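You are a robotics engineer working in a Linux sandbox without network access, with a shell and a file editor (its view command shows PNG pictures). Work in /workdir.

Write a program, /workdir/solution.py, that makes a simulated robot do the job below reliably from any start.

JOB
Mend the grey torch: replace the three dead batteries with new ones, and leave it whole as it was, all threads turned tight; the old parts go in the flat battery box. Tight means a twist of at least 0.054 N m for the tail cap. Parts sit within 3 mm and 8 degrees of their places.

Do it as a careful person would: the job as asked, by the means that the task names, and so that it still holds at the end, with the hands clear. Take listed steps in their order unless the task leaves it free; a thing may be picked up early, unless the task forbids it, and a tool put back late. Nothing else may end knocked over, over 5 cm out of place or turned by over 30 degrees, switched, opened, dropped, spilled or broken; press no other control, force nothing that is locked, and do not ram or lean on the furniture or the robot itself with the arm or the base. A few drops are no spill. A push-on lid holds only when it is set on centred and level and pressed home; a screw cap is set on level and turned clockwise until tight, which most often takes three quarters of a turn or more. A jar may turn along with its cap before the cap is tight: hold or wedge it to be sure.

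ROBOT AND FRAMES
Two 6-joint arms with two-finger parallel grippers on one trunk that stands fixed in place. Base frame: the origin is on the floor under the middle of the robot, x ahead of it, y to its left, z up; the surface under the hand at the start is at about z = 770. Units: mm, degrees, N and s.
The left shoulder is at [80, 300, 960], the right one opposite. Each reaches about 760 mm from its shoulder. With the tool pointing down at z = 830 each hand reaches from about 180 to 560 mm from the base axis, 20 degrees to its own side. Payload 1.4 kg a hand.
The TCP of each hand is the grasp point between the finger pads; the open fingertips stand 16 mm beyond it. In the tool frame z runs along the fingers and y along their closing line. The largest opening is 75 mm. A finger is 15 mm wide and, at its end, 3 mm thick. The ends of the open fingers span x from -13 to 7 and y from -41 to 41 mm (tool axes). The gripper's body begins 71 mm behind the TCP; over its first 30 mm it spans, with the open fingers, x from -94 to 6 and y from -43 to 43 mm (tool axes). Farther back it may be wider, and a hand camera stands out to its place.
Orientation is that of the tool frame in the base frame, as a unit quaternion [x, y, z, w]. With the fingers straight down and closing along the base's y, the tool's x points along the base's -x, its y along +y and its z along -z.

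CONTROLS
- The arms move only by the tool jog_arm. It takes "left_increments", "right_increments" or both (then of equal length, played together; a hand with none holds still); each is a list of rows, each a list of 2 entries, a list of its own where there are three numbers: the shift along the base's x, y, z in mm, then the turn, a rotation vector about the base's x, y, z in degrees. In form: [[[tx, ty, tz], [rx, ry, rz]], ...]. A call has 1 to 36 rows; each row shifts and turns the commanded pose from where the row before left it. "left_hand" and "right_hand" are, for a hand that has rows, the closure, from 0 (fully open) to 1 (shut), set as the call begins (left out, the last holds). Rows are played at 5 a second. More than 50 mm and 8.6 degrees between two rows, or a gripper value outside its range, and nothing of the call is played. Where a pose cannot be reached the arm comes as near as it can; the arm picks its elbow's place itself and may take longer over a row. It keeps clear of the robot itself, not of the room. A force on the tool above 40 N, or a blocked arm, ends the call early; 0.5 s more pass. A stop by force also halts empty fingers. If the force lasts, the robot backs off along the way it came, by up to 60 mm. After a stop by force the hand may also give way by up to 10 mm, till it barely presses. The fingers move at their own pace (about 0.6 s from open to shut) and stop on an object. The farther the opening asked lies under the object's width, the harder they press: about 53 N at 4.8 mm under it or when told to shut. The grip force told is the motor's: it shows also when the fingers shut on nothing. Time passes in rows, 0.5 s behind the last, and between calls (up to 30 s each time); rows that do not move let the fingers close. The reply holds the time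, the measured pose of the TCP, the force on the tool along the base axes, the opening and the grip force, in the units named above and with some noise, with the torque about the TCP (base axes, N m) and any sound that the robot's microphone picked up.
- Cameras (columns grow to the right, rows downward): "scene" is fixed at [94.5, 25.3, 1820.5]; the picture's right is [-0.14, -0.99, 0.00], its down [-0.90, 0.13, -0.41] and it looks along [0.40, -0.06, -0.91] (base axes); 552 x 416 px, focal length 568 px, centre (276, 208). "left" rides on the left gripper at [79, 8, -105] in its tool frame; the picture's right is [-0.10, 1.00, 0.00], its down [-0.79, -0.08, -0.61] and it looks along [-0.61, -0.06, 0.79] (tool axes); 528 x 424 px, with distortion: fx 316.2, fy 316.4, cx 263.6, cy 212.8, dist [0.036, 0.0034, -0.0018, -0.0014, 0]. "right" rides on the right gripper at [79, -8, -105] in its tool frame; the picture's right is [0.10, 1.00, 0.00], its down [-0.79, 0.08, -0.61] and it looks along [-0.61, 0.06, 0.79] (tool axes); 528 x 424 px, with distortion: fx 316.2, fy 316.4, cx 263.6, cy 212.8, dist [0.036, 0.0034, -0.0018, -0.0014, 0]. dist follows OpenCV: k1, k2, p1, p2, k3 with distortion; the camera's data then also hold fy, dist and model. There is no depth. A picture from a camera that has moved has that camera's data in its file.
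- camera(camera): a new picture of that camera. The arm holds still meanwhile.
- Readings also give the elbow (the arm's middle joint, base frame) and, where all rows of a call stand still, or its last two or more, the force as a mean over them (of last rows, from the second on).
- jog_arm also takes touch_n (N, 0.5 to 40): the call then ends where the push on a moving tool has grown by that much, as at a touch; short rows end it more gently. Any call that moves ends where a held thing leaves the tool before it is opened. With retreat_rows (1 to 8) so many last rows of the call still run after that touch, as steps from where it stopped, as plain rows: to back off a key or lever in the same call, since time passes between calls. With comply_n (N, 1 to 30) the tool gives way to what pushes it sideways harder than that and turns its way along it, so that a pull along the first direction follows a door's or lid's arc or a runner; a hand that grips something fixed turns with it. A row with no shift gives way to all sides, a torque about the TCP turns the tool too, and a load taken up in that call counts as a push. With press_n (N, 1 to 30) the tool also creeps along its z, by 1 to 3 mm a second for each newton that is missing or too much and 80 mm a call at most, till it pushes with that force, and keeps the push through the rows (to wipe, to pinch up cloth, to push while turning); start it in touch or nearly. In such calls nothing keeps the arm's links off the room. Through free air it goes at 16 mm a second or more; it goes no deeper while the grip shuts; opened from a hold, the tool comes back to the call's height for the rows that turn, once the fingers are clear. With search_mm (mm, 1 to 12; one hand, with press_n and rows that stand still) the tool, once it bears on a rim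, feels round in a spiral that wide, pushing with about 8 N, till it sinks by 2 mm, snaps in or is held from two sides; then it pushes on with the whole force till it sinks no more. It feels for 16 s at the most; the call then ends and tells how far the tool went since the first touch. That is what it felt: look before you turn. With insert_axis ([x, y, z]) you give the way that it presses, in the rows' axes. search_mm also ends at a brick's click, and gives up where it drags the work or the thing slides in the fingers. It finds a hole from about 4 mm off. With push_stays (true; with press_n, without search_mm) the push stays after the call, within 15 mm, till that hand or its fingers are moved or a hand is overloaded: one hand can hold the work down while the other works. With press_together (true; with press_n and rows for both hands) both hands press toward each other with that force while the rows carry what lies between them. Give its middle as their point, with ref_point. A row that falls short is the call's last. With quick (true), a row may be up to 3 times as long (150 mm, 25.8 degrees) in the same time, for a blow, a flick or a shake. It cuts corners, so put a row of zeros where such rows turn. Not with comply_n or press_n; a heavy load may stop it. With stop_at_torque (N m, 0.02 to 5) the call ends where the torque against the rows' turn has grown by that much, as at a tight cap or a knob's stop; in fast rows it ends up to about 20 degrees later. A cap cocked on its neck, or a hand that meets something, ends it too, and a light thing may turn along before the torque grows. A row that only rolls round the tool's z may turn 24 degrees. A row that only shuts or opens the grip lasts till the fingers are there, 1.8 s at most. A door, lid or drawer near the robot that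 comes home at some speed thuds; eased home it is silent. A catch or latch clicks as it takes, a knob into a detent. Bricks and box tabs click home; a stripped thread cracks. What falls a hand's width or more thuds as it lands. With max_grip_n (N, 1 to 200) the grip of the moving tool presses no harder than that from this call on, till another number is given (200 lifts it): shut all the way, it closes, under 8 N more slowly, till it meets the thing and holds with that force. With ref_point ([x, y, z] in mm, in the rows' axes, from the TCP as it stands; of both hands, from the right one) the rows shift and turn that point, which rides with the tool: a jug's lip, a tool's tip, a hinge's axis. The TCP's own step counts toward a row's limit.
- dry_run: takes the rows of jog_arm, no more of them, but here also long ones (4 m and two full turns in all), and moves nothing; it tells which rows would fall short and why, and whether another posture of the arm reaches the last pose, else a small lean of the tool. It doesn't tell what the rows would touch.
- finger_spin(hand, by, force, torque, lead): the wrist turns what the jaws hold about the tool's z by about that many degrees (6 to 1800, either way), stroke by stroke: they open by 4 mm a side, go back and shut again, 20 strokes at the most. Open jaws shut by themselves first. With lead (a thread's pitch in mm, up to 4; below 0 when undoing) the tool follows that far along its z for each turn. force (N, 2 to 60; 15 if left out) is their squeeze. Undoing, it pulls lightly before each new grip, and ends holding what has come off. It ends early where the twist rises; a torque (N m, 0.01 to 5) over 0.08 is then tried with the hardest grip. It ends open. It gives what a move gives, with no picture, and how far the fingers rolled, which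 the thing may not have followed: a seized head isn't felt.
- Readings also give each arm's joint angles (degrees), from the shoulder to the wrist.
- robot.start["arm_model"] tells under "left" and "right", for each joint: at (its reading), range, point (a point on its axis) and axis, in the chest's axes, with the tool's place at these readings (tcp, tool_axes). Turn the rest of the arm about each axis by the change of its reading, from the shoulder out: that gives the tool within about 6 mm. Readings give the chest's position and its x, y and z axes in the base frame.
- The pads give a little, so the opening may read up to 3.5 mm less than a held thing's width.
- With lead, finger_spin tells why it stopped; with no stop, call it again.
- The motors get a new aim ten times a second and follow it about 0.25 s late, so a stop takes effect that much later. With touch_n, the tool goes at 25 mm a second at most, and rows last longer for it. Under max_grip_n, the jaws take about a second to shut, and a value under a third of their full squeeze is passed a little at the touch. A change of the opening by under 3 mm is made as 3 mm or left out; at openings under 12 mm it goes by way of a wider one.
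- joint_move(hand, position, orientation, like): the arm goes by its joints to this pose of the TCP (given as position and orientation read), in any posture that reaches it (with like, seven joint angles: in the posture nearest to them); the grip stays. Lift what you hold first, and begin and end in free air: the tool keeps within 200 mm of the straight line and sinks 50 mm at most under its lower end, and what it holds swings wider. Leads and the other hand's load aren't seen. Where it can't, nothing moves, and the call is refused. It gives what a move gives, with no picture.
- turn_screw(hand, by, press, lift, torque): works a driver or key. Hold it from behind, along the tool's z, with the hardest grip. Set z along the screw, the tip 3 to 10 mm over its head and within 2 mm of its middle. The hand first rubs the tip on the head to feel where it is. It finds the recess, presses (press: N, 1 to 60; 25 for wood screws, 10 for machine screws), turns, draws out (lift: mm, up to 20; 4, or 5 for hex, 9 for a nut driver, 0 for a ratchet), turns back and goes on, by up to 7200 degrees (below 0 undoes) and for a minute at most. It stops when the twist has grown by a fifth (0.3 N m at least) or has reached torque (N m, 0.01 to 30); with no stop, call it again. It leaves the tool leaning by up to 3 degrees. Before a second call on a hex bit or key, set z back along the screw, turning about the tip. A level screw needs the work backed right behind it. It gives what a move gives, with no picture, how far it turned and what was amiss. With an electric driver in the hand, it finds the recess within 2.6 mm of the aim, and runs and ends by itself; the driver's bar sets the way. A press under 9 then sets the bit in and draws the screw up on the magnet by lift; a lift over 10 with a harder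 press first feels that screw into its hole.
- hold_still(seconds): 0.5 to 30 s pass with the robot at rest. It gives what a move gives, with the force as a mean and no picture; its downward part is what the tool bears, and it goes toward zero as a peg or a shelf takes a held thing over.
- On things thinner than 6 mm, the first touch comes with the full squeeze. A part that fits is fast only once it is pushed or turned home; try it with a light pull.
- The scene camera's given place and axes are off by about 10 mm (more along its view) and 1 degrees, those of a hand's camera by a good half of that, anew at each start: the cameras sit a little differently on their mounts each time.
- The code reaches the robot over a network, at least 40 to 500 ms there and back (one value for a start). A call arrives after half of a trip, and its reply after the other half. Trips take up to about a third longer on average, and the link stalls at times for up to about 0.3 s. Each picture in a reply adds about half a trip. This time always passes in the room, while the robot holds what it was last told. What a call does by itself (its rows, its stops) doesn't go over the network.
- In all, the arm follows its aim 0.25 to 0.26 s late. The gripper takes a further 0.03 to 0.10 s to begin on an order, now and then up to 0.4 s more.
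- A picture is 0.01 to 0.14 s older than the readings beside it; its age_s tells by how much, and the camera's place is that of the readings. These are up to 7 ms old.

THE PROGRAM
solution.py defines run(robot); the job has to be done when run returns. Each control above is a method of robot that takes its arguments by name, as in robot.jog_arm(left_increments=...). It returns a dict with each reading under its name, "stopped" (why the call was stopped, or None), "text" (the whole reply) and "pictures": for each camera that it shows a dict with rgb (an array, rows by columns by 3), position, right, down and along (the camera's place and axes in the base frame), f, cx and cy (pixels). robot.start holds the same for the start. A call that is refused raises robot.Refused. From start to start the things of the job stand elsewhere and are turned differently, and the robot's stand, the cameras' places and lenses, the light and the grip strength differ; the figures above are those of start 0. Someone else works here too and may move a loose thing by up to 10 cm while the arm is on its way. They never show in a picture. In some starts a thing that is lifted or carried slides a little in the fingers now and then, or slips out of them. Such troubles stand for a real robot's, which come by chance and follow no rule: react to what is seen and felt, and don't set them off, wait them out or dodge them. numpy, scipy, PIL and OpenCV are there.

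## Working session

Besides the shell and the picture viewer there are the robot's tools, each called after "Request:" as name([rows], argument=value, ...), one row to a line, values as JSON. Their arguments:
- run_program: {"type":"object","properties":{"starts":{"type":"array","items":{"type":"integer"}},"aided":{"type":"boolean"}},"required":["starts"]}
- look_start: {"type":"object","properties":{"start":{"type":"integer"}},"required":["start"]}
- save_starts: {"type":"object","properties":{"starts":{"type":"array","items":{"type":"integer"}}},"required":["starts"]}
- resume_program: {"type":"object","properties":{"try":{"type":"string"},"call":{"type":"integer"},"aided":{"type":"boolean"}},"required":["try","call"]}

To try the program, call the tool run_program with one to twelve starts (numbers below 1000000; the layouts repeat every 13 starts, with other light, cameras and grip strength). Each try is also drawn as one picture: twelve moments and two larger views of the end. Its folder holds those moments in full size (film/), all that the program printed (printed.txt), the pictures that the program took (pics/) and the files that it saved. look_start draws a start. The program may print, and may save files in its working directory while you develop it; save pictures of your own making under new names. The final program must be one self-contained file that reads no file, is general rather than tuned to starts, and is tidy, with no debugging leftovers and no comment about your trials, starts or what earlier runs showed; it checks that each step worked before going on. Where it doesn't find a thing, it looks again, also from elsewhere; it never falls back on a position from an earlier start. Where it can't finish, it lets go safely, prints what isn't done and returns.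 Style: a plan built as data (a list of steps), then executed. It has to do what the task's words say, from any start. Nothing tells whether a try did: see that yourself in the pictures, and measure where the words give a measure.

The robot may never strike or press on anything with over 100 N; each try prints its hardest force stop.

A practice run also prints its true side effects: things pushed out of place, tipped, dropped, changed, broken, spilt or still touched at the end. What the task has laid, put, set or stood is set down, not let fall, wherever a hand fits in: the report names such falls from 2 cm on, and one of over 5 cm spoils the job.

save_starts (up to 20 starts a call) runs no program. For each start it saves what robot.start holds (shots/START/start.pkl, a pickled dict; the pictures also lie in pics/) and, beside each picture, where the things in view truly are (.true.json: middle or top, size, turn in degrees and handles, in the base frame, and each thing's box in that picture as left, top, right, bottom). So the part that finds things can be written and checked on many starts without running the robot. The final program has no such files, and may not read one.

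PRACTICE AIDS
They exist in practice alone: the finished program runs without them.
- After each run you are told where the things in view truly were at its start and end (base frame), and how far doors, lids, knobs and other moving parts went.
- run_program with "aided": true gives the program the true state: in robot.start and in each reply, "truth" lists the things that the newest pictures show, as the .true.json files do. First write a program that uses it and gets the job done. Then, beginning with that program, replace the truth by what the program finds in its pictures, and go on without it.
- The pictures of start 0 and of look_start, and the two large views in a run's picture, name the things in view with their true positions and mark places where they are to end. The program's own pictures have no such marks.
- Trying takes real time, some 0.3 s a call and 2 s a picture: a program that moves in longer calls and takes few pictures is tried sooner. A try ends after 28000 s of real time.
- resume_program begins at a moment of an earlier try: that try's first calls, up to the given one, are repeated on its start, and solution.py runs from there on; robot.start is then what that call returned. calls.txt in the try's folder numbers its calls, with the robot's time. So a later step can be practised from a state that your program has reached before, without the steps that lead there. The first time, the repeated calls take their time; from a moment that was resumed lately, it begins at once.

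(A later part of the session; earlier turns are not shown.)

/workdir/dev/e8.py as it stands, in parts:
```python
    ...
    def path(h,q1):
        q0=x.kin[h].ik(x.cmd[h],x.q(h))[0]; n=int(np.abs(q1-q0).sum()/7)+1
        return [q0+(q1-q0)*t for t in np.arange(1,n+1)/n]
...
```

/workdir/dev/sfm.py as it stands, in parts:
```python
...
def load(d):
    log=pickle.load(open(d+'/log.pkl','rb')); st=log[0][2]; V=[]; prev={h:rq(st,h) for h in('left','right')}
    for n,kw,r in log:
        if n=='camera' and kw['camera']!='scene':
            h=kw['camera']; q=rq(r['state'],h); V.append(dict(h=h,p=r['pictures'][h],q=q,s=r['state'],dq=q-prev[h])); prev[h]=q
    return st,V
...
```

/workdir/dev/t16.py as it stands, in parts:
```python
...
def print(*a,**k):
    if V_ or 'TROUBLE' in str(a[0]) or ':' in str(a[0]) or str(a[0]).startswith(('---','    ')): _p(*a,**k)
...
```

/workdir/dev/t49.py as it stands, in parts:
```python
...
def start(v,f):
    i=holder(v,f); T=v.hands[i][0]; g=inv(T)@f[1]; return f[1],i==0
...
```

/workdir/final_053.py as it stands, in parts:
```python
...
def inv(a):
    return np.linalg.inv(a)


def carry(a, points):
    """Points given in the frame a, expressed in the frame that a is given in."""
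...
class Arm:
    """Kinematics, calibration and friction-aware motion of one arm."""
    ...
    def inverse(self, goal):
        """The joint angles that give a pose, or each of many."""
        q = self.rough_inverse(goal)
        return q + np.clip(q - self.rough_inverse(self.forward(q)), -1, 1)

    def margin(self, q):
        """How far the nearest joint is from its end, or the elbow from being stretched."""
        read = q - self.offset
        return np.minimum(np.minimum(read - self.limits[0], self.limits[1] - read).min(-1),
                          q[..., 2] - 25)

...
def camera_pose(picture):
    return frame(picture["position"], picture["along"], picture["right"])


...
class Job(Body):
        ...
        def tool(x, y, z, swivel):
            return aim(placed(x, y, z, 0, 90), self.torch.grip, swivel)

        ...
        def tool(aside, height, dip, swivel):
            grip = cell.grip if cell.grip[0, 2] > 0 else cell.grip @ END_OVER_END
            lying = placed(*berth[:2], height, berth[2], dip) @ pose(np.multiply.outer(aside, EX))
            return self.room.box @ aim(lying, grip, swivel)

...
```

```bash
cd /workdir && cat src/60_robot.py src/30_view.py; cat dev/all.py; cat mk.py
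```

```text
# ---------------------------------------------------------------- the robot as a whole

HOME = np.array([-4.0, 3, 108, 69, 90, -4])
OUTWARD = np.array([-34.0, 3, 108, 69, 90, -34])           # farther out of the other arm's way
# Joint angles, the same for either arm, from which the camera sees the middle of the table.
SURVEY = [[55, 5, 80, 75, 105, -5], [0, 10, 110, 55, 45, -95], [5, -20, 85, 65, 80, -60],
          [50, 15, 100, 40, 115, -95], [45, 0, 145, -25, 105, -105], [50, -5, 130, 10, 125, 15],
          [55, 15, 100, 35, 125, 45], [50, 5, 105, 35, 115, 70], [60, 10, 90, 60, 130, 35],
          [55, 15, 90, 60, 125, 70], [40, 25, 70, 75, 100, 75], [0, 15, 75, 80, 50, 50],
          [5, 5, 135, -20, 45, 70], [0, 20, 80, 75, 55, 15]]
GAZE = frame([79, 0, -105], heading(180, 65), EX)           # a line of sight past the fingers
FOREARMS_APART = 24                                        # the robot lets them come no nearer
WRIST_SWING = 76                                           # a straighter wrist cannot push well
UNFIT = 100
FOUND = 0.3                                                # edges this strong show a thing,
CELL_FOUND = 0.75                                          # and a brightly coloured one


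def shortfall(value, least, ample):
    """A cost that is nil for an ample value, and makes one under the least unfit."""
    lack = np.maximum(ample - value, 0) / (ample - least)
    return np.where(lack > 1, UNFIT + lack, 3 * lack ** 2)


def tips_above(level, tool, width):
    """A cost for fingertips that come down to a level."""
    tips = grid([-6, 5], [-width / 2 - 3, width / 2 + 3], [TIP])
    return shortfall(carry(tool, tips)[..., 2].min(-1) - level, 0, 2)


def no_cost(*_):
    return 0


class Body:
    """Both arms, and the link to the robot."""

    def __init__(self, robot):
        self.robot = robot
        self.arms = [Arm(self.call, robot.start, side) for side in ("left", "right")]
        self.left, self.right = self.arms
        self.left.other, self.right.other = self.right, self.left
        self.survey, self.room = [], None
        self.things, self.missing = [], set()      # the loose things, and those to be sought
        self.squeeze = 0                           # mm of room that may be done without
        self.random = np.random.default_rng(0)

    def call(self, name, **options):
        try:
            reply = getattr(self.robot, name)(**options)
        except self.robot.Refused as refusal:
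            raise Trouble(f"the robot refuses: {refusal}") from refusal
        if "left_position" in reply:
            for arm in self.arms:
                arm.read(reply)
        return reply

    def calibrate(self):
        """Find how the cameras sit on the hands and by how much the joints read wrong."""
        self.survey = []
        for arm in self.arms:
            arm.go(arm.forward(HOME))
            arm.go(frame([400, 320 * arm.sign, 1060], heading(0, -12), -EZ))
            views = []
            for width in (25, 75):
                arm.jaws(width)
                views.append(arm.look())
            arm.mount, misfit = fit_mount(arm, views)
            print(arm.side, "mount", gap(arm.mount, arm.read_mount), misfit)  #D
            if misfit > 2:
                raise Trouble(f"the {arm.side} camera does not see its fingers clearly")
            arm.follow(arm.swing(HOME), 0)
            for q in SURVEY:
                arm.follow(arm.swing(q), 4)
                self.survey.append(arm.look())
            arm.follow(arm.swing(HOME))
        misfit = fit_offsets(self.arms, self.survey)
        print("offsets", self.left.offset, self.right.offset, misfit)  #D
        if misfit > 1.5:
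            raise Trouble("the pictures do not agree with the arms' readings")

    def map_room(self):
        patch = grid(range(330, 460, 6), range(-20, 200, 6), [TABLE_Z])
        for arm in self.arms:
            views = [view for view in self.survey if view.side == arm.side]
            tones = consensus([view.values(view.tone, patch) for view in views])
            tones = tones[np.argsort(tones.sum(1))]
            arm.ground = np.median(tones[len(tones) // 6:len(tones) * 2 // 3], 0)
            for view in views:
                view.ground = arm.ground
        self.room = Room(self.survey)

# ---------------------------------------------------------------- pictures

# Outline of one finger in the tool frame, at no opening, as its own camera sees it.
FINGER = np.array([[-38.8, 1.48, -21.3], [-18.4, 0.1, 1.4], [-5.7, 0.16, 15.9], [4.6, 0.16, 15.7],
                   [5.3, 2.67, 16.2], [5.5, 7.54, -11.8], [5.7, 20.63, -43.5]])


def camera_pose(picture):
    return frame(picture["position"], picture["along"], picture["right"])


def sample(image, pixels):
    """Interpolated values of an image at pixels [..., (column, row)]."""
    flat = np.asarray(pixels, np.float32).reshape(-1, 2)
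    padded = np.resize(flat, (len(flat) // 1024 + 1, 1024, 2))
    values = cv2.remap(image, padded, None, cv2.INTER_LINEAR, borderMode=cv2.BORDER_REPLICATE)
    return values.reshape(-1, *image.shape[2:])[:len(flat)].reshape(
        pixels.shape[:-1] + image.shape[2:])


class View:
    """A picture of a hand camera, with the true place from which it was taken."""

    def __init__(self, picture, arm):
        self.rgb, self.side, self.width = picture["rgb"], arm.side, arm.width
        self.focal = np.array([picture["f"], picture.get("fy", picture["f"])])
        self.centre = np.array([picture["cx"], picture["cy"]])
        self.lens = np.array(picture.get("dist", np.zeros(5)), float)
        self.q = arm.inverse(arm.base @ camera_pose(picture) @ inv(arm.read_mount))
        self.lash, self.ground = arm.lash, arm.ground
        self.hands = [(each.at, each.width) for each in (arm, arm.other)]
        self.loads = [(each.load.shape, each.load.at) for each in (arm, arm.other) if each.load]
        self.locate(arm)

    @property
    def tone(self):
        return np.log(cv2.GaussianBlur(self.rgb.astype(np.float32), (0, 0), 0.7) + 8)

    def locate(self, arm):
        self.tool = arm.forward(self.q + arm.error(self.q, self.lash))
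        self.camera = self.tool @ arm.mount
        self.free = np.ones(self.rgb.shape[:2], np.uint8)     # 0 where the hand itself is seen
        finger = np.vstack([FINGER, [[6, 29, -62], [6, 29, -72], [-55, 2, -40]]])
        parts = [(finger + EY * self.width / 2) * [1, side, 1] for side in (-1, 1)]
        parts.append(np.array([[6, -70, -59], [6, 70, -59], [6, 70, -85], [6, -70, -85]]))
        for part in parts:
            cv2.fillPoly(self.free, [self.project(carry(self.tool, part)).round().astype(int)], 0)
        self.free = cv2.erode(self.free, np.ones((5, 5)), borderValue=0)

    def project(self, points, camera=None):
        local = carry(inv(self.camera if camera is None else camera), points)
        flat = np.clip(local[..., :2] / np.maximum(local[..., 2:], 1), -3, 3)
        x, y = flat[..., 0], flat[..., 1]
        k1, k2, p1, p2, k3 = self.lens
        r2 = x * x + y * y
        gain = 1 + r2 * (k1 + r2 * (k2 + r2 * k3)) + 2 * (p1 * y + p2 * x)
        return np.stack([x * gain + p2 * r2, y * gain + p1 * r2], -1) * self.focal + self.centre

    def colour(self):
        """Lightness, redness and yellowness of each pixel, against the table top's."""
        mix = np.float32([[1 / 3, 1, 0], [1 / 3, -1, 1], [1 / 3, 0, -1]])
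        return (self.tone - self.ground) @ mix

    def values(self, image, points):
        """What an image of this view holds where points of the room lie; NaN if unseen."""
        pixels = self.project(points)
        values = sample(image, pixels)
        values[sample(self.free, pixels) == 0] = np.nan
        return values

    def flatten(self, pixels):
        """Pixels as points of the undistorted image plane."""
        flat = (np.asarray(pixels, float) - self.centre) / self.focal
        return cv2.undistortPoints(flat.reshape(-1, 1, 2), np.eye(3), self.lens).reshape(flat.shape)

    def rays(self, pixels):
        return unit(np.insert(self.flatten(pixels), 2, 1, -1) @ self.camera[:3, :3].T)


def consensus(values):
    """The median over the views that see a point; NaN where none does."""
    ranked = np.sort(values, 0)
    count = np.isfinite(ranked).sum(0, keepdims=True)
    return np.take_along_axis(ranked, np.r_[(count - 1) // 2, count // 2], 0).mean(0)


def main(j): whole(j)
#!/usr/bin/env python3
# mk.py [dev/eN.py [try call]] ; no args = final
import sys,glob,re
s=''.join(open(f).read() for f in sorted(glob.glob('/workdir/src/*.py')))
if len(sys.argv)==1: s=''.join(l for l in s.splitlines(True) if not l.rstrip().endswith('#D')).rstrip()+'\n'
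else:
    r=(sys.argv[2],int(sys.argv[3])) if len(sys.argv)>2 else None
    s+=open('/workdir/dev/harness.py').read()+open(sys.argv[1]).read()+f'\ndef run(robot): dev(robot,main,{r})\n'
import symtable,builtins
def walk(t):
    yield t
    for c in t.get_children(): yield from walk(c)
top=symtable.symtable(s,'solution.py','exec'); known={x.get_name() for x in top.get_symbols() if x.is_assigned() or x.is_imported() or x.is_namespace()}|set(dir(builtins))|({'TAP','JOB','WHY'} if len(sys.argv)>1 else set())
bad={x.get_name() for t in walk(top) for x in t.get_symbols() if x.is_global() and x.is_referenced()}-known
if bad: print('UNDEFINED',bad)
compile(s,'solution.py','exec'); open('/workdir/solution.py','w').write(s)
```

```bash
cd /workdir && ls shots | head -30 | tr '\n' ' '; cat > dev/t110.py <<'EOF'
import sys, json, pickle, glob, os, numpy as np
sys.path.insert(0,'/workdir')
import importlib.util
spec=importlib.util.spec_from_file_location('S','/workdir/final_053.py'); S=importlib.util.module_from_spec(spec); spec.loader.exec_module(S)
np.set_printoptions(precision=1,suppress=True,linewidth=200)
run,lo,hi=sys.argv[1],int(sys.argv[2]),int(sys.argv[3])
n=int(run.split('start')[1])
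p=f'/workdir/shots/{n}/start.pkl'
st=pickle.load(open(p if os.path.exists(p) else '/workdir/shots/0/start.pkl','rb'))
arms={s:S.Arm(None,st,s) for s in ('left','right')}
print('limits',arms['left'].limits)
num=lambda f:int(os.path.basename(f).split('_')[0])
for f in sorted(glob.glob(f'/workdir/runs/{run}/pics/*.json'),key=num):
    if not lo<=num(f)<=hi or 'true' in f: continue
    side=os.path.basename(f).split('_')[1].split('.')[0]
    if side=='scene': continue
    a=arms[side]; tool=S.camera_pose(json.load(open(f)))@S.inv(a.read_mount); q=a.inverse(tool)
    print(num(f),side,'tcp',tool[:3,3],'tip',S.carry(tool,[0,0,16.]),'z',(tool[:3,2]*100).round(),'y',(tool[:3,1]*100).round(),'q',q,'margin',round(float(a.margin(q)),1))
EOF
python3 dev/t110.py 053_start102 880 1230
```

```text
0 1 10 11 12 13 14 15 17 18 2 20 21 23 25 3 4 5 6 7 8 9 limits [[-148.  -88.    2.  -88.    2. -118.]
 [ 173.  118.  175.   88.  178.  118.]]
880 left tcp [458.5 308.1 826.4] tip [468.9 304.2 814.9] z [ 65. -25. -72.] y [ 69. -21.  69.] q [  -1.5   15.4  145.2  -22.2   74.7 -103.5] margin 14.5
884 right tcp [391.3  61.1 937.1] tip [405.9  58.7 930.8] z [ 91. -15. -39.] y [-27. -93. -26.] q [  67.5   39.3   97.    15.8  153.8 -104.3] margin 13.7
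886 left tcp [430.6  67.4 988.4] tip [432.7  54.6 979. ] z [ 13. -80. -58.] y [ 94.  28. -19.] q [ 18.6  16.2  94.7  36.5  43.9 -35.1] margin 41.9
893 left tcp [436.5  33.9 976.1] tip [438.5  21.  966.8] z [ 12. -80. -58.] y [ 95.  27. -17.] q [ 22.9  19.5  93.7  30.5  46.2 -31.1] margin 44.2
894 left tcp [436.6  33.9 976.2] tip [438.6  21.  966.9] z [ 12. -80. -58.] y [ 95.  27. -17.] q [ 22.9  19.5  93.7  30.5  46.2 -31.1] margin 44.2
895 right tcp [391.   60.7 936.6] tip [405.5  58.2 930.4] z [ 91. -15. -39.] y [-27. -93. -25.] q [  67.5   39.3   97.1   15.7  153.9 -104.3] margin 13.7
934 left tcp [300.5 101.4 822. ] tip [298.5 102.5 806.2] z [-12.   7. -99.] y [ -1. 100.   7.] q [ 34.5  32.7 101.4  54.   89.2  35.1] margin 34.0
948 left tcp [307.9  96.4 847.7] tip [306.2  97.8 831.9] z [-11.   9. -99.] y [ -1. 100.   9.] q [35.1 31.8 96.2 60.1 90.8 36.1] margin 27.9
955 left tcp [301.   96.1 847.2] tip [299.6  97.5 831.3] z [ -9.   8. -99.] y [ -2. 100.   9.] q [35.9 29.5 99.5 57.7 91.  37.1] margin 30.3
959 left tcp [304.1  97.5 818.8] tip [302.9  98.8 802.9] z [ -8.   8. -99.] y [ -1. 100.   8.] q [ 35.6  32.4 102.   52.   91.3  36.6] margin 36.0
970 left tcp [299.4 101.2 789.2] tip [298.2 102.6 773.3] z [ -7.   9. -99.] y [ -1. 100.   9.] q [ 35.8  34.8 106.   45.5  91.8  36.7] margin 42.5
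988 left tcp [308.3  96.1 840.5] tip [307.6  97.5 824.5] z [  -4.    9. -100.] y [ -1. 100.   9.] q [ 36.1  29.7 100.4  55.   92.7  37.1] margin 33.0
993 left tcp [306.2 100.3 815.2] tip [305.3 101.9 799.3] z [ -5.  10. -99.] y [ -1. 100.  10.] q [ 35.8  32.2 103.   50.5  92.8  36.8] margin 37.5
1003 left tcp [301.5 102.9 789.5] tip [300.4 104.5 773.6] z [ -7.  10. -99.] y [-1. 99. 10.] q [ 35.7  35.  105.6  45.9  92.4  36.7] margin 42.1
1023 right tcp [298.7  30.7 828.7] tip [301.1  30.  812.9] z [ 15.  -4. -99.] y [-18. -98.   1.] q [  63.7   32.5  100.4   45.2   98.9 -106.4] margin 11.6
1035 right tcp [296.3  32.  851.7] tip [299.1  31.6 835.9] z [ 18.  -3. -98.] y [-17. -99.  -0.] q [  64.5   29.5   99.7   47.8   99.8 -105.9] margin 12.1
1039 left tcp [306.9  96.4 839.5] tip [306.2  97.9 823.6] z [ -5.   9. -99.] y [ -2. 100.   9.] q [ 36.1  29.6 100.7  54.8  92.6  37.2] margin 33.2
1042 left tcp [305.6  97.9 816.8] tip [304.8  99.3 800.9] z [  -5.    9. -100.] y [ -1. 100.   9.] q [ 35.9  31.6 103.4  50.1  92.4  36.9] margin 37.9
1053 left tcp [300.8 101.8 789.9] tip [299.7 103.4 774. ] z [ -7.  10. -99.] y [-1. 99. 10.] q [ 36.   35.  105.4  46.1  92.6  36.9] margin 41.9
1072 left tcp [309.9  95.  840.5] tip [309.3  96.5 824.5] z [  -4.    9. -100.] y [ -2. 100.   9.] q [ 36.2  29.9 100.   55.   93.   37.3] margin 33.0
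1077 left tcp [304.9  99.4 816. ] tip [304.2 100.9 800.1] z [ -4.   9. -99.] y [ -1. 100.   9.] q [ 36.1  31.4 104.   49.7  93.   37. ] margin 38.3
1088 left tcp [300.8 102.6 790. ] tip [299.6 104.3 774.1] z [ -7.  11. -99.] y [-1. 99. 11.] q [ 35.8  35.2 105.1  46.5  92.5  36.7] margin 41.5
1108 left tcp [306.7  94.8 839.3] tip [306.   96.3 823.4] z [  -4.    9. -100.] y [ -1. 100.   9.] q [ 36.4  29.7 100.6  54.7  92.7  37.3] margin 33.3
1113 left tcp [304.9  99.2 816. ] tip [304.1 100.9 800.1] z [ -5.  10. -99.] y [-1. 99. 10.] q [ 36.2  32.  103.1  50.7  93.2  37.3] margin 37.3
1125 left tcp [299.7 102.8 790.4] tip [298.3 104.5 774.5] z [ -8.  11. -99.] y [-1. 99. 11.] q [ 35.8  35.7 104.5  47.5  92.3  36.9] margin 40.5
1144 left tcp [308.1  92.4 843.4] tip [307.4  93.7 827.5] z [  -4.    8. -100.] y [ -2. 100.   8.] q [36.4 29.4 99.9 55.3 92.5 37.7] margin 32.7
1148 left tcp [304.6  99.4 816.3] tip [303.8 100.9 800.4] z [ -5.   9. -99.] y [ -1. 100.   9.] q [ 35.9  31.7 103.5  50.3  92.6  36.9] margin 37.7
1160 left tcp [300.7 103.5 790. ] tip [299.3 105.2 774.1] z [ -9.  10. -99.] y [-1. 99. 10.] q [ 35.4  35.6 104.8  47.1  91.9  36.6] margin 40.9
1180 left tcp [308.6  94.5 842.7] tip [307.9  95.7 826.7] z [  -5.    8. -100.] y [ -2. 100.   8.] q [ 35.9  29.4 100.3  55.   92.   37.3] margin 33.0
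1183 left tcp [304.8  98.5 817.5] tip [304.   99.9 801.6] z [  -5.    8. -100.] y [ -1. 100.   8.] q [ 35.8  31.4 103.7  50.1  92.2  36.7] margin 37.9
1193 left tcp [301.6 101.3 789.6] tip [300.5 102.9 773.7] z [ -7.  10. -99.] y [ -1. 100.  10.] q [ 35.8  35.3 105.1  46.2  92.2  36.7] margin 41.8
1212 left tcp [310.8  96.  840.6] tip [310.3  97.5 824.7] z [  -3.    9. -100.] y [ -2. 100.   9.] q [ 36.1  29.6 100.2  54.7  93.3  37.3] margin 33.3
1217 left tcp [305.9  98.4 815.5] tip [305.3  99.8 799.6] z [  -4.    9. -100.] y [ -2. 100.   9.] q [ 35.9  31.6 103.7  49.6  92.6  37.1] margin 38.4
1227 left tcp [301.3 101.3 790.2] tip [300.2 103.  774.4] z [ -7.  11. -99.] y [-0. 99. 11.] q [ 36.   35.6 104.5  47.   92.6  36.7] margin 41.0
```

Request:
save_starts(starts=[102])

```text
shots/102: start.pkl, pics/000_scene.true.json, pics/000_right.true.json, pics/000_left.true.json
```

```bash
cd /workdir && ls runs/053_start102/pics | grep png | sort -n | head -48 | tr '\n' ' '; echo; cat src/45_shapes.py
```

```text
000_left.png 000_right.png 000_scene.png 005_left.png 007_left.png 011_left.png 014_left.png 016_left.png 019_left.png 021_left.png 025_left.png 027_left.png 030_left.png 032_left.png 035_left.png 037_left.png 040_left.png 043_left.png 046_left.png 053_right.png 055_right.png 059_right.png 062_right.png 064_right.png 067_right.png 069_right.png 072_right.png 074_right.png 077_right.png 079_right.png 081_right.png 084_right.png 086_right.png 089_right.png 092_right.png 096_right.png 098_right.png 100_right.png 103_left.png 105_left.png 107_left.png 110_left.png 112_left.png 114_left.png 118_left.png 120_left.png 123_left.png 134_left.png 
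# ---------------------------------------------------------------- shapes in pictures

def to_fingers(points, narrow, wide):
    """About how far points of the tool frame lie from the fingers, at any opening between two."""
    x, y, z = np.moveaxis(points, -1, 0)
    outer = wide / 2 + np.maximum(6.3 - 0.175 * z, 3.5 - 0.41 * z)
    return np.max([z - TIP - 0.7, -71 - z, x - 6.5, -75 - x, 0.66 * (z - TIP) - 0.75 * (x + 7),
                   narrow / 2 - np.abs(y), np.abs(y) - outer], 0)


def finger_gap(*hands):
    """The room between the fingers of two hands, each given by its pose and two openings."""
    gaps = []
    for (tool, *widths), (other, *others) in hands, hands[::-1]:
        balls = place_balls(inv(other) @ tool, np.vstack([finger_balls(each) for each in widths]))
        gaps.append((to_fingers(balls[..., :3], *others) - balls[..., 3]).min(-1))
    return np.minimum(*gaps)


def in_hand(points, width):
    """Which points of the tool frame lie within the fingers or the gripper's body."""
    in_body = (np.abs(points - [-44, 0, -85]) < [50, 45, 22]).all(-1)
    return in_body | (to_fingers(points, width, width) < 0)


def in_the_way(points, view, shape):
    """Which points lay within the hands at the time of a view, or in loads other than shape."""
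    hidden = [in_hand(carry(inv(tool), points), width) for tool, width in view.hands]
    hidden += [other.holds(carry(inv(where), points)) for other, where in view.loads
               if other is not shape]
    return np.any(hidden, 0)


def pieces(points, outward, paint):
    """An edge cut into pieces of six points, each with its outward way and paint."""
    outward = np.broadcast_to(outward, points.shape).reshape(-1, 6, 3).mean(1)
    return [(piece, way, paint) for piece, way in zip(points.reshape(-1, 6, 3), outward)]


class Tub:
    """The shape of an open box, with its origin in the middle of its top. What lies in it is
    given as pairs of a pose and a shape."""

    def __init__(self, size, contents):
        self.size, self.contents = size, contents

    def inset(self, points):
        """How far points lie within the inner faces of the walls."""
        return (self.size[:2] / 2 - 3 - np.abs(points[..., :2])).min(-1)

    def holds(self, points):
        inside = (np.abs(self.inset(points) + 1.2) < 0.6) & (points[..., 2] < -0.6)
        for where, shape in self.contents:
            inside |= shape.holds(carry(inv(where), points))
        return inside

    def edges(self, eye):
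        rims = (0, 0.5, "red"), (0, 0.5, None), (2.3, 0.5, None), (1, self.size[2], None)
        result = []
        for side in range(0, 360, 90):
            ways = heading(side) + np.linspace(-0.75, 0.75, 48)[:, None] * heading(side + 90)
            for inset, depth, paint in rims:
                result += pieces(ways * (self.size / 2 - inset) - depth * EZ, heading(side), paint)
        for where, shape in self.contents:
            result += [(carry(where, points), where[:3, :3] @ outward, paint)
                       for points, outward, paint in shape.edges(carry(inv(where), eye))]
        return result


class Shape:
    """A thing made of rods along its z axis: (x, y, radius, lower end, upper end, paint).
    Rings (radius, height, paint) are marks on it, and fins are given by their azimuth."""

    def __init__(self, *rods, rings=(), fins=()):
        self.rods, self.rings, self.fins = rods, rings, fins
        self.radius = max(rod[2] for rod in rods)
        self.low, self.high = min(rod[3] for rod in rods), max(rod[4] for rod in rods)
        inset = min(0.7 * self.radius, (self.high - self.low) / 2)
        self.balls = grid([0], [0], np.linspace(self.low + inset, self.high - inset, 4),
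                          [self.radius])

    def holds(self, points):
        inside = np.zeros(points.shape[:-1], bool)
        for x, y, radius, low, high, _ in self.rods:
            inside |= ((norm(points[..., :2] - (x, y)) < radius - 0.2)
                       & (points[..., 2] > low + 0.1) & (points[..., 2] < high - 0.1))
        for fin in self.fins:
            local = points @ turn(EZ * fin) - FIN[0] / 2 * EX
            inside |= (np.abs(local) < FIN / 2 - 0.05).all(-1)
        return inside

    def edges(self, eye):
        """Short pieces of the outline as seen from eye: points, outward ways and paint."""
        def along(low, high):
            return np.linspace(low + 0.5, high - 0.5, 6 * round((high - low) / 7))[:, None] * EZ

        result = []
        for x, y, radius, low, high, paint in self.rods:
            middle = np.array([x, y, 0])
            facing = azimuth(eye - middle)
            half = np.degrees(np.arccos(min(1, radius / norm((eye - middle)[:2]))))
            for way in heading(facing - half), heading(facing + half):
                result += pieces(middle + radius * way + along(low, high), way, paint)
            ways = heading(facing + (np.linspace(-60, 60, 18) if radius < 6 else np.r_[0:360:5]))
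            for end, way in (low, -EZ), (high, EZ):
                result += pieces(middle + radius * ways + end * EZ, way, paint)
        for radius, height, paint in self.rings:
            ways = heading(np.r_[0:360:5 if radius > 6 else 10])
            result += pieces(radius * ways + height * EZ, ways, paint)
        for fin, side in itertools.product(self.fins, (-1, 1)):
            way = side * heading(fin + 90)
            result += pieces(FIN[0] * heading(fin) + FIN[1] / 2 * way + along(-22, 22), way, None)
        return result


class Outline:
    """A shape's visible edges in one view, and how the picture looks across each of them."""

    def __init__(self, shape, where, view, reach):
        eye = carry(inv(where), view.camera[:3, 3])
        points, outward, paints = map(np.array, zip(*shape.edges(eye)))
        ends = points[:, [0, 2, 5], None]
        sight = ends + unit(eye - ends) * np.r_[0.6:25:0.6, 25:100:2][:, None]
        hidden = shape.holds(sight) | in_the_way(carry(where, sight), view, shape)
        pixels = view.project(carry(where, points))
        seen = ~hidden.any((1, 2)) & (sample(view.free, pixels) > 0).all(1)
        self.view, self.points, pixels = view, carry(where, points[seen]), pixels[seen]
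        normals = unit(pixels[:, -1] - pixels[:, 0])[:, ::-1] * [1, -1]
        beyond = view.project(carry(where, points[seen, 2] + outward[seen])) - pixels[:, 2]
        self.normals = normals * np.where((beyond * normals).sum(1) < 0, -1, 1)[:, None]
        steps = np.arange(-4 * reach - 4, 4 * reach + 5) / 4
        across = pixels[:, :, None] + steps[:, None] * self.normals[:, None, None]
        colours = sample(np.exp(view.tone - view.ground), across).mean(1)
        level = gaussian_filter1d(colours.mean(2), 20)[:, 4:-4, None]
        drop = (colours[:, :-8] - colours[:, 8:]) / level
        contrast = norm(drop) / 0.2 + (paints[seen] == "olive")[:, None] * np.clip(
            drop @ [-25, 25, 0], 0, 1)
        for paint, weights in PAINTS.items():
            contrast = np.where((paints[seen] == paint)[:, None], np.maximum(drop @ weights, 0),
                                contrast)
        ridge = -gaussian_filter1d(drop.sum(2), 2, order=1) * 20
        self.scores = np.log1p(np.where((paints[seen] == "line")[:, None], np.maximum(ridge, 0),
                                        contrast))

    def slopes(self, about):
        """By how many pixels each piece moves for a step along and about the axes of a pose."""
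        middles = self.points.mean(1)
        nudges = np.array([about @ moved(np.eye(4), step) @ inv(about) for step in np.eye(6) / 10])
        shifts = self.view.project(carry(nudges, middles)) - self.view.project(middles)
        return 10 * (shifts * self.normals).sum(2)


def fit_shape(shape, guess, spread, views, about=None):
    """The pose near guess at which the shape's outline suits the views best.

    spread tells how far off the guess may be, along and about the axes of a pose. Returns
    the pose and by how much the edges there stand out."""
    def rate(steps):
        columns = np.float32(4 * (steps @ slopes + reach))
        rows = np.broadcast_to(np.arange(len(table), dtype=np.float32), columns.shape).copy()
        edges = cv2.remap(table, columns, rows, cv2.INTER_LINEAR).sum(1)
        return edges - 0.5 * norm(steps + total) ** 2

    spread, random = np.array(spread, float), np.random.default_rng(0)
    about = pose(guess[:3, 3]) if about is None else about
    where, total = guess, np.zeros(6)
    for reach, count, blurs in (48, 15000, (2.5, 1.6, 1)), (16, 0, (1.5, 1, 0.6, 0.3)):
        outlines = [Outline(shape, where, view, reach) for view in views]
        scores = np.vstack([outline.scores for outline in outlines])
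        if len(scores) < 6:
            return guess, 0.0
        scores -= scores.mean(1, keepdims=True)
        slopes = np.hstack([outline.slopes(about) for outline in outlines]) * spread[:, None]
        steps = np.vstack([np.zeros((100, 6)), random.normal(size=(count, 6))])
        for blur in blurs:
            table = np.float32(gaussian_filter1d(scores, 4 * blur))
            scatter = inv(slopes @ slopes.T / len(table) / (0.5 * blur) ** 2 + 5 / blur * np.eye(6))
            for _ in range(3):
                best = steps[np.argsort(-rate(steps))[:100]]
                tries = random.multivariate_normal(np.zeros(6), scatter, (20, 100)) + best
                steps = np.vstack([best, *tries])
        step = steps[np.argsort(-rate(steps))[:1 if count else 20]].mean(0)
        strength = rate(step[None])[0] / len(table)
        change = about @ moved(np.eye(4), step * spread) @ inv(about)
        where, about, total = change @ where, change @ about, total + step
    return where, strength


def plus_end(cell, view, in_slot=False):
    """Above 0 if the ring that is printed near a cell's plus end lies up the pose's z axis.
    A cell in a slot is looked at more on its bare side, where the x axis points."""
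    facing = azimuth(carry(inv(cell), view.camera[:3, 3])) * (0.7 if in_slot else 1)
    heights = np.outer([1, -1], np.arange(8, 15.5, 0.5))[..., None] + [-2.5, 0, 2.5]
    skin = 5.2 * heading(facing + np.arange(-36, 37, 6)) + heights[..., None, None] * EZ
    green = sample(view.tone[..., 1], view.project(carry(cell, skin)))
    steps = green[:, :, 1:2] - green[:, :, ::2]
    ring = np.percentile([steps.min(2), -steps.max(2)], 20, axis=-1).max((0, 2))
    print("  ring", ring)  #D
    return ring[0] - ring[1]


def wide_contact(end, view, reach):
    """How clearly the wide contact on the carrier's tail end shows, within reach of a pose."""
    square = frame(end[:3, 3], view.camera[:3, 3] - end[:3, 3], view.camera[:3, 0])
    middles = carry(square, grid(*[np.arange(-reach, reach + 0.1, 0.25)] * 2, [0]))
    ways = heading(np.r_[0:360:15]) @ end[:3, :3].T
    rings = [sample(view.tone[..., 0], view.project(middles[:, None] + radius * ways))
             for radius in (8.5, 6.3, 3.7, 1.5)]
    outside, rim, inside = np.diff(rings, axis=0)
    return np.percentile(rim - np.abs(outside) - np.abs(inside), 25, axis=1).max()


def cross_section(shape, turns, distance):
    """What an eye out on the x axis sees across the carrier, for each of its turns: 0 for
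    nothing, 1 to 3 for the fins, less a half for their rims, 4 for red and 5 for white."""
    parts = [(1.07 * (x + 1j * y), 4.8, 4 + (paint == "white"))
             for x, y, _, _, _, paint in shape.rods if paint]
    parts += [(out * np.exp(1j * np.radians(fin)), 0.55, number - 0.5 * (out == 11))
              for number, fin in enumerate(shape.fins, 1) for out in np.arange(0.5, 11.1, 0.5)]
    centres, radii, labels = map(np.array, zip(*parts))
    rays = np.exp(1j * np.arctan2(np.arange(-14, 14.1, 0.25), -distance))
    seen = (centres * np.exp(1j * np.radians(turns))[:, None, None] - distance) / rays[:, None]
    chords = radii ** 2 - seen.imag ** 2
    depths = np.where(chords > 0, seen.real - np.sqrt(np.abs(chords)), np.inf)
    return np.where(np.isfinite(depths.min(-1)), labels[depths.argmin(-1)], 0)


def stripes(shape, where, view):
    """The tones along the y axis of a pose, each taken over a stretch of its z axis."""
    points = carry(where, grid([0], np.arange(-20, 20.1, 0.25), np.linspace(-17, 17, 24)))
    sight = points + unit(view.camera[:3, 3] - points) * np.r_[2:25, 25:100:3][:, None, None]
    tones = view.values(view.tone - view.ground, points)
    tones[in_the_way(sight, view, shape).any(0)] = np.nan
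    tones = tones.reshape(-1, 24, 3).swapaxes(0, 1)
    return np.where(np.isfinite(tones).sum(0) < 4, np.nan, consensus(tones))


def match_stripes(labels, tones):
    """How likely the tones are for each cross section and each shift of it, as logarithms."""
    def change(values):
        return np.diff(np.float64(values), axis=1, append=0)

    cell, fin, outer = labels > 3, (labels > 0) & (labels < 4), np.abs(change(labels > 0))
    at_side = cv2.dilate(outer, np.ones((1, 7))) > 0
    crease = fin & (change(fin) == 0) & (change(np.ceil(labels)) != 0)
    (red, green, blue), step = tones.T, np.roll(tones, -3, 0) - np.roll(tones, 2, 0)
    rise, edge = np.arcsinh(step[:, 0] / 0.25), np.arcsinh(norm(step) / 0.15)
    line = np.arcsinh((np.roll(blue, 4) + np.roll(blue, -4) - 2 * blue) / 0.3)
    redness, light = np.clip((red - green) / 0.6, 0, 1), np.clip(blue, -1, 1.5)
    shade = np.clip(red - np.percentile(np.nan_to_num(red[32:-32], nan=-2), 92), -2, 0.2)
    clues = [(change(cell) * ~at_side, 1.28 * rise),
             (np.abs(change(cell)) * ~at_side, 0 * red - 1.29),
             (change(cell) * at_side, 0.48 * rise),
             (change(labels == 4), 0.41 * np.arcsinh(step @ [5, -5, 0])),
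             (outer, 1.83 * edge),
             (crease, 0.55 * edge - 0.8),
             (labels == 4, 0.21 * redness + 0.052 * shade - 0.137),
             (labels == 5, 0.042 * shade - 0.15 * np.maximum(redness - 0.4, 0)),
             (fin, 0.036 * edge - 0.083 * redness - 0.053 * light - 0.061),
             ((labels % 1 > 0) & ~at_side, -0.185 * line)]
    return sum(where @ sliding_window_view(np.nan_to_num(worth), labels.shape[1]).T
               for where, worth in clues)


def fit_turn(shape, guess, doubt, view, any_slot=False):
    """By how much the carrier is turned about its axis from a guess that has some doubt, and
    that may have mistaken one slot for another. Returns that turn, the doubt that is left, and
    the shift across the line of sight."""
    square = frame(guess[:3, 3], guess[:3, 2], view.camera[:3, 3] - guess[:3, 3])
    tones = max((stripes(shape, square @ spin(slope * EX), view) for slope in range(-6, 7, 2)),
                key=lambda tones: np.nansum((tones[5:] - tones[:-5]) ** 2))
    turns, shifts = np.arange(-180, 180, 2.5), np.arange(-6, 6.1, 0.25)
    labels = cross_section(shape, turns + azimuth((inv(square) @ guess)[:3, 0]),
                           carry(inv(square), view.camera[:3, 3])[0])
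    surprise = (turns / doubt) ** 2
    if any_slot:
        surprise = np.minimum(surprise, (wrap(turns, 120) / doubt) ** 2 + 5)
    odds = match_stripes(labels, tones) - ((shifts / 2.5) ** 2 + surprise[:, None]) / 2
    odds = np.exp(odds - odds.max())
    best = odds.sum(1).argmax()
    doubt = np.sqrt(np.average(wrap(turns - turns[best], 120) ** 2, weights=odds.sum(1)))
    return turns[best], doubt, shifts[odds[best].argmax()] * square[:3, 1]


PAINTS = {"red": [6.0, -3, -3], "white": [0.0, 2, 6], "on wood": [-4.5, 0, 8]}
FIN = np.array([11.5, 1.0, 49])
SLOTS = (0, 120, 240)
SEAT = 6.6
SPRUNG = 1.7                               # by how much its spring shifts a cell toward plus
PLUS_FACE = frame(21.3 * EZ, EX, EZ)       # on a cell
CARRIER_END = 26.2
FRONT_RIM = pose([12, 0, -CARRIER_END])    # on the carrier
MOUTH = 38.0                               # from the middle of the torch to its open end
SPIGOT = np.array([12.5, 0, -3.8])         # a point on the lip of the cap's threaded ring
BARREL = [(0, 0, 16, -54, -21, "olive"), (0, 0, 14.1, -21, MOUTH, "olive")]
GROOVES = [(15.3, -20.5, "line"), (14.1, -14, "line"), (14.1, 17, "line"), (14.1, 27.2, "line")]
BODY_SHAPE = Shape(*BARREL, rings=GROOVES + [(12.4, MOUTH, None)])
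TORCH_SHAPE = Shape(BARREL[0], (0, 0, 14.1, -21, 52.5, "olive"), rings=GROOVES + [
    (14.1, 37.3, "line"), (10.5, 52.5, None), (2.8, 52.5, "white")])
CAP_SHAPE = Shape((0, 0, 14.1, 0, 14.5, "olive"), (0, 0, SPIGOT[0], SPIGOT[2], 0, None),
                  rings=[(10.5, 14.5, None), (2.8, 14.5, "white")])
DEAD_SHAPE = Shape((0, 0, 5.2, -22, 21.3, "red"))
FRESH_SHAPE = Shape((0, 0, 5.2, -22, 21.3, "white"), rings=[(5.1, 21.3, None), (5.2, 11.8, "line")])
RACKED_SHAPE = Shape((0, 0, 5.2, -6, 21.3, None), rings=FRESH_SHAPE.rings)
FILLED_HOLE = Shape((0, 0, 5.2, -6, 21.3, "on wood"))


def carrier_shape(paints):
    discs = [(0, 0, 12, -CARRIER_END, -24.2, None), (0, 0, 12, 24.2, CARRIER_END, None)]
    cells = [(*SEAT * heading(slot)[:2], 5.2, -21.5, 21.5, paint)
             for slot, paint in zip(SLOTS, paints) if paint]
    return Shape(*discs, *cells, fins=[slot + 60 for slot in SLOTS])
```

```bash
cd /workdir && cat src/50_room.py; cat dev/harness.py
```

```text
# ---------------------------------------------------------------- the room

MAP_STEP = 4.0
MAP = grid(np.arange(140, 800, MAP_STEP), np.arange(-560, 560, MAP_STEP), [0]).reshape(165, -1, 3)
STAND = np.array([150.0, 68, 22])
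BOX = np.array([92.5, 72.5, 42])
HEAP = [frame(height * EZ, heading(yaw), EZ)                 # flat cells that lie in it already
        for height, yaw in ((-33.5, -30), (-23, -27), (-12.5, -50))]
BOX_SHAPE = Tub(BOX, [(where, Shape((0, 0, 5.2, -21.7, 21.7, None))) for where in HEAP])
CLUTTER_HEIGHT = 44
CARD = np.array([435.0, 100, 320])                          # with the prop behind it
CARD_LEAN = 27


def colour_map(views, height):
    """Lightness, redness and yellowness over the map, for what lies at a height."""
    seen = [view.values(view.colour(), MAP + height * EZ) for view in views]
    return np.moveaxis(consensus(seen), -1, 0)


def opened(mask, size):
    return cv2.morphologyEx(mask.astype(np.uint8), cv2.MORPH_OPEN, np.ones((size, size))) > 0


def wooden(light, red, yellow):
    return (light > 0.3) & (red > 0) & (red + yellow > 0.17) & (yellow < 0.6)


def reddish(light, red, yellow):
    return (red > 0.2) & (yellow < 0.25)


def bright_red(light, red, yellow):
    return red > 0.45


def white(light, red, yellow):
    return (light > 0.5) & (np.abs(red) < 0.2) & (yellow < 0.08)


def red_or_white(*colour):
    return bright_red(*colour) | white(*colour)


def olive(light, red, yellow):
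    return (np.abs(cv2.GaussianBlur(red, (0, 0), 2) + 0.11) < 0.07) & (light < 1)


def power_symbol(light, red, yellow):
    """A small light mark with nothing as light all around it."""
    spots = []
    for radius in 6, 9, 13:
        ring = cv2.circle(np.zeros((2 * radius + 1,) * 2, np.uint8), (radius, radius), radius, 1)
        blurred = cv2.GaussianBlur(light, (0, 0), radius / 4)
        spots.append(blurred - cv2.dilate(blurred, ring))
    return np.clip(cv2.dilate(np.max(spots, 0) * (np.abs(red) < 0.25), np.ones((13, 13))) * 3, 0, 1)


def sightings(views, likeness, size, height, allowed=True, count=1):
    """The places at a height where an oblong patch of a certain look stands out most, as
    poses with x along the patch, each with how well it matches (about 0 to 1)."""
    images = [np.float32(likeness(*cv2.split(view.colour()))) for view in views]
    seen = [view.values(image, MAP + height * EZ) for view, image in zip(views, images)]
    seen = np.nansum(seen, 0) / np.maximum(np.isfinite(seen).sum(0), min(len(views), 2.5))
    half = int(size[0] * 0.6 / MAP_STEP) + 4
    offsets = grid(*[np.arange(-half, half + 1) * MAP_STEP] * 2, [0]).reshape(2 * half + 1, -1, 3)
    yaws, matches = np.arange(0, 180, 180 if size[0] == size[1] else 4), []
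    for yaw in yaws:
        out = (np.abs(offsets @ turn(yaw * EZ))[..., :2] - np.divide(size[:2], 2)).max(-1)
        rim, around = (out < 0) & (out > -14), (out > 1) & (out < 13)
        matches.append(cv2.filter2D(seen, -1, rim / rim.sum() - around / around.sum()))
    match, yaws, found = np.max(matches, 0) * allowed, yaws[np.argmax(matches, 0)], []
    for _ in range(count):
        best = np.unravel_index(match.argmax(), match.shape)
        found.append((pose(MAP[best] + height * EZ, turn(yaws[best] * EZ)), match[best]))
        match[norm(MAP - MAP[best]) < 20] = 0
    return found


def box_distance(where, size, points):
    out = np.abs(carry(inv(where), points)) - np.divide(size, 2)
    return norm(np.maximum(out, 0)) + np.minimum(out.max(-1), 0)


def room_in_box(balls):
    """How far balls in the box's frame, lowered from above, keep from its heap and its walls."""
    heap = carry(np.array(HEAP), grid([0], [0], np.linspace(-19, 19, 9))).reshape(-1, 3)
    to_heap = norm(np.maximum(balls[..., None, :3] - heap, [-np.inf, -np.inf, 0])).min(-1) - 5.2
    to_walls = np.maximum(BOX_SHAPE.inset(balls[..., :3]), balls[..., 2])
    return (to_heap - balls[..., 3]).min(-1), (to_walls - balls[..., 3]).min(-1)


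class Room:
    """The table, and what stands on it besides the torch's parts and the cells."""

    def __init__(self, views):
        self.top = TABLE_Z - 2.5
        light, red, yellow = colour_map(views, self.top)
        bare = (light < 0.55) & (np.abs(red) < 0.17) & (np.abs(yellow) < 0.2)
        rows = opened(bare[:, 125:190].mean(1, keepdims=True) > 0.55, 13)
        self.edge = MAP[rows.argmax(), 0, 0]
        self.find_card((light > 0.85) & (np.abs(red) < 0.17) & (yellow < 0.08))
        self.stand = self.box = None
        self.find_stand(views)
        self.find_box(views)
        clutter = opened(~bare, 3) & (MAP[..., 0] > self.edge + 10)
        if self.stand is not None:
            to_stand = box_distance(self.stand, STAND, MAP + self.stand[2, 3] * EZ)
            clutter &= to_stand > np.where(red > -0.17, 55, 0)
        self.clutter = MAP_STEP * cv2.distanceTransform(np.uint8(~clutter), cv2.DIST_L2, 5)

    def find_card(self, paper):
        paper = opened(paper & (MAP[..., 0] > self.edge + 150), 3)
        foot = MAP[paper.argmax(0), np.arange(paper.shape[1])][paper.any(0)]

        def on_line(choice):
            point, yaw = choice
            return np.abs((foot - point) @ heading(yaw)) < 6

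        line = max(itertools.product(foot[::4], range(-30, 31)), key=lambda c: on_line(c).sum())
        foot = foot[on_line(line)]
        foot = max((foot[np.abs(foot[:, 1] - y - 212) <= 212] for y in foot[:, 1]), key=len)
        corner = frame(foot[0] + self.top * EZ, EZ, foot[0] - foot[-1]) @ spin(-CARD_LEAN * EX)
        self.card = corner @ pose(CARD * [-0.49, 0.45, 0.47])

    def find_stand(self, views):
        [(where, match)] = sightings(views, wooden, STAND, self.top + STAND[2])
        print("stand", where[:3, 3], match)  #D
        self.stand = where if match > 0.5 else self.stand
        return match > 0.5

    def find_box(self, views):
        """The walls that face the cameras make the box seem nearer, until its edges are fitted."""
        [(where, match)] = sightings(views, reddish, BOX, self.top + BOX[2])
        views = [view for view in views
                 if np.isfinite(view.values(view.tone, where[None, :3, 3])).all()]
        if match < 0.4 or not views:
            return False
        views = views[::len(views) // 8 + 1]
        away = np.mean([unit(where[:3, 3] - view.camera[:3, 3]) for view in views], 0) * (1 - EZ)
        guess = frame(where[:3, 3] + 20 * away, EZ, where[:3, 0] * np.sign(where[0, 1]))
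        self.box, _ = fit_shape(BOX_SHAPE, guess, [7, 7, 1, 0, 0, 5], views)
        print("box", where[:3, 3], match, self.box[:3, 3], _)  #D
        return True

    def distance(self, points):
        """How far points are from everything but the table top."""
        beside = sample(self.clutter, ((points - MAP[0, 0]) / MAP_STEP)[..., 1::-1])
        above = points[..., 2] - self.top - CLUTTER_HEIGHT
        gaps = [np.where(beside > 0, np.hypot(beside, np.maximum(above, 0)), above),
                box_distance(self.card, CARD, points),
                box_distance(pose([0, 0, 850]), [296, 900, 156], points)]
        gaps += [box_distance(back(where, size[2] / 2), size, points)
                 for where, size in ((self.stand, STAND), (self.box, BOX)) if where is not None]
        return np.min(gaps, 0)

    def before_card(self, points):
        spots = points * [1, 1, 0] + self.top * EZ
        across, behind, _ = np.moveaxis(carry(inv(self.card), spots), -1, 0)
        return (np.abs(across) > CARD[0] / 2) | (behind < -CARD[1] / 2)

    def leeway(self, points):
        """How much bare table there is around the spots under some points."""
        spots = points * [1, 1, 0] + (self.top + 5) * EZ
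        return np.minimum(self.distance(spots), spots[..., 0] - self.edge)

    def peril(self, points):
        """A cost for holding something high up, or not over bare table."""
        return (np.maximum(60 - self.leeway(points), 0) / 50 + (points[..., 2] - self.top) / 100
                + np.maximum(self.edge + 90 - points[..., 0], 0) / 50)


# ---- development harness
import pickle,time,os,traceback
np.set_printoptions(precision=2,suppress=True,linewidth=200)
LIMIT=[3000]
class Tap:
    def __init__(s,robot,n=0): s.rb=robot; s.Refused=getattr(robot,'Refused',ZeroDivisionError); s.start=robot.start; s.n=n; s.log=[]; s.things=robot.start.get('truth',[]); s.truth={t['name']:t for t in s.things}; s.t=0
    def __getattr__(s,name):
        def f(**kw):
            if s.t>LIMIT[0]: raise SystemError('time limit')
            r=getattr(s.rb,name)(**kw); s.n+=1; s.t=r.get('time',s.t)
            if r.get('truth'): s.things=r['truth']; s.truth.update({t['name']:t for t in s.things})
            extra=[l for l in r['text'].split('\n') if not l.startswith(('time','left_','right_','chest','taken','left joints allow','right joints allow','head pan','stops so far'))]
            if r['stopped'] or extra: print('  !',s.n,name,r['stopped'],[e[:150] for e in extra])
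            s.log.append((s.n,name,kw,{k:v for k,v in r.items() if k not in('pictures','truth')})); return r
        return f
    def tr(s,*names):
        for t in s.things:
            if t['name'] in names: print('    T',t['name'],t.get('centre',t.get('top')),'yaw',t.get('yaw'),'tilt',t.get('tilt'),t.get('foot_top_z',''),t.get('now',''))
    def rel(s,name):
        T={t['name']:t for t in s.things}
        try: print('    T rel',name,(np.subtract(T[name]['centre'],T['torch']['centre'])@frame([0,0,0],-np.array(T['grey torch zoom head']['axis']),EZ)[:3,:3]).round(1))
        except KeyError: pass
    def phase(s,where): return true_phase(s.things,where)
def true_phase(things,where):
    c=[t['centre'] for t in things if t['name']=='battery carrier']
    if not c: return None
    v=[(np.subtract(t['centre'],c[0]),t['name']) for t in things if 'centre' in t]
    v=[x@where[:3,:3] for x,n in v if n.endswith('battery') and norm(x)<8.3 or n.endswith('contact spring') and norm(x)<30]
    return round(float(np.degrees(np.angle(np.exp(3j*np.radians(azimuth(np.array(v)))).sum()))/3)) if v else None
def _vget(v): return {k:x for k,x in v.__dict__.items() if k not in('colour','tone','grey','free')}|{'_free':np.packbits(v.free>0)}
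def _vset(v,d):
    if isinstance(d.get('hands'),dict): d['hands']=list(d['hands'].values())
    v.loads=[]; v.__dict__.update(d); v.free=np.unpackbits(v.__dict__.pop('_free')).reshape(v.rgb.shape[:2])
View.__getstate__,View.__setstate__=_vget,_vset
import types,copyreg
class Pk(pickle.Pickler):
    def persistent_id(s,o):
        if isinstance(o,Tap): return 'TAP'
        if isinstance(o,(Grasp,Shape)):
            for k,x in list(globals().items()):
                if x is o and k.isupper(): return k
        if isinstance(o,(type,types.FunctionType)) and globals().get(o.__name__) is o and o.__module__==Tap.__module__: return o.__name__
class Up(pickle.Unpickler):
    def persistent_load(s,p): return globals().get(p)
def dump(o,f):
    with open(f,'wb') as h: Pk(h).dump(o)
def load(f): return Up(open(f,'rb')).load()
VIEWS={}; _look=Arm.look
def look(a,*p,**k):
    v=_look(a,*p,**k); v.n=TAP.n; v.truth=TAP.things; v.tag='/'.join(f.name for f in traceback.extract_stack()[-5:-1]); VIEWS[v.n]=v; flush(7); return v
def flush(keep):
    with open('views.pkl','ab') as h:
        while len(VIEWS)>keep: n=min(VIEWS); Pk(h).dump({n:VIEWS.pop(n)})
Arm.look=look
_fit=fit_shape
def fit_shape(shape,guess,spread,views,about=None):
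    r=_fit(shape,guess,spread,views,about)
    views[-1].__dict__.setdefault('fits',[]).append((shape,guess,*r)); return r
def explain(s,lay_out,v,width,touched):
    c,ms=lay_out(*np.array([v],float).T); print('    cost',np.round(c,2),np.round(v,1))
    for m in ms:
        q={a:a.inverse(t) for a,t in m.items()}
        print('     ',[(a.side,x[0].round(),a.margin(x)[0].round()) for a,x in q.items()],'room',s.clearance(q,width,touched).round(1))
def mark(tag=''):
    import resource
    if JOB.things: JOB.survey=[]
    if tag!='end': JOB.last_step=tag
    dump(JOB,f'state_{TAP.n}.pkl'); print(f'== mark {TAP.n} t={TAP.t:.0f} {tag}',time.strftime('%H:%M'),resource.getrusage(0).ru_maxrss//1024,'MB')
def whole(j,until=None):
    plan=make_plan(j); names=[p[0] for p in plan]; last=getattr(j,'last_step',None)
    for st in plan[names.index(last)+1 if last in names else 0:]:
        if not carry_out(j,*st): print('FAILED',st[0]); return
        if st[0]==until or os.path.exists('/workdir/STOP'): return
def refresh(J):
    C=globals().get('Job',Body); fresh=C.__new__(C); J.__class__=C
    class R0: start=pickle.load(open('/workdir/shots/1/start.pkl','rb'))
    fresh.__init__(R0)
    for o,f in zip([J]+J.arms,[fresh]+fresh.arms):
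        o.__dict__.pop('band',0)
        for k,x in f.__dict__.items(): o.__dict__.setdefault(k,x)
    for k,x in J.__dict__.items():
        for t in (x if isinstance(x,list) else [x]):
            if isinstance(t,Thing):
                if hasattr(t,'taker'): t.taker=getattr(J,t.taker.side)
                t.__dict__.setdefault('sighted',t.grip)
                for kk,xx in fresh.cap.__dict__.items(): t.__dict__.setdefault(kk,xx)
    for a in J.arms: a.twists[:,:3,:3]=np.cross(np.eye(3),a.axes[:,None]); a.twists[:,:3,3]=np.cross(a.pivots,a.axes)
    J.carrier.shape=carrier_shape(J.paints)
    J.left.other,J.right.other=J.right,J.left; return J
def dev(robot,main,resume):
    global TAP,JOB
    TAP=Tap(robot,resume[1] if resume else 0); import sys; out=sys.stdout; sys.stdout=open('log.txt','w',buffering=1)
    if resume: JOB=refresh(load(f'/workdir/runs/{resume[0]}/state_{resume[1]}.pkl'))
    else: JOB=globals().get('Job',Body)(TAP)
    try: main(JOB)
    except Exception: print(traceback.format_exc()); print(traceback.format_exc()[-200:],file=out)
    finally: mark('end'); flush(0); dump(TAP.log,'log.pkl'); sys.stdout=out
def show(a,tag=''): print(tag,'#',TAP.n,a.side,a.at[:3,3],'q',a.q.round(1),'F',a.force,'M',a.moment,'w',a.width)
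ASLANT=BY_NEAR_END; Block=Tub
```

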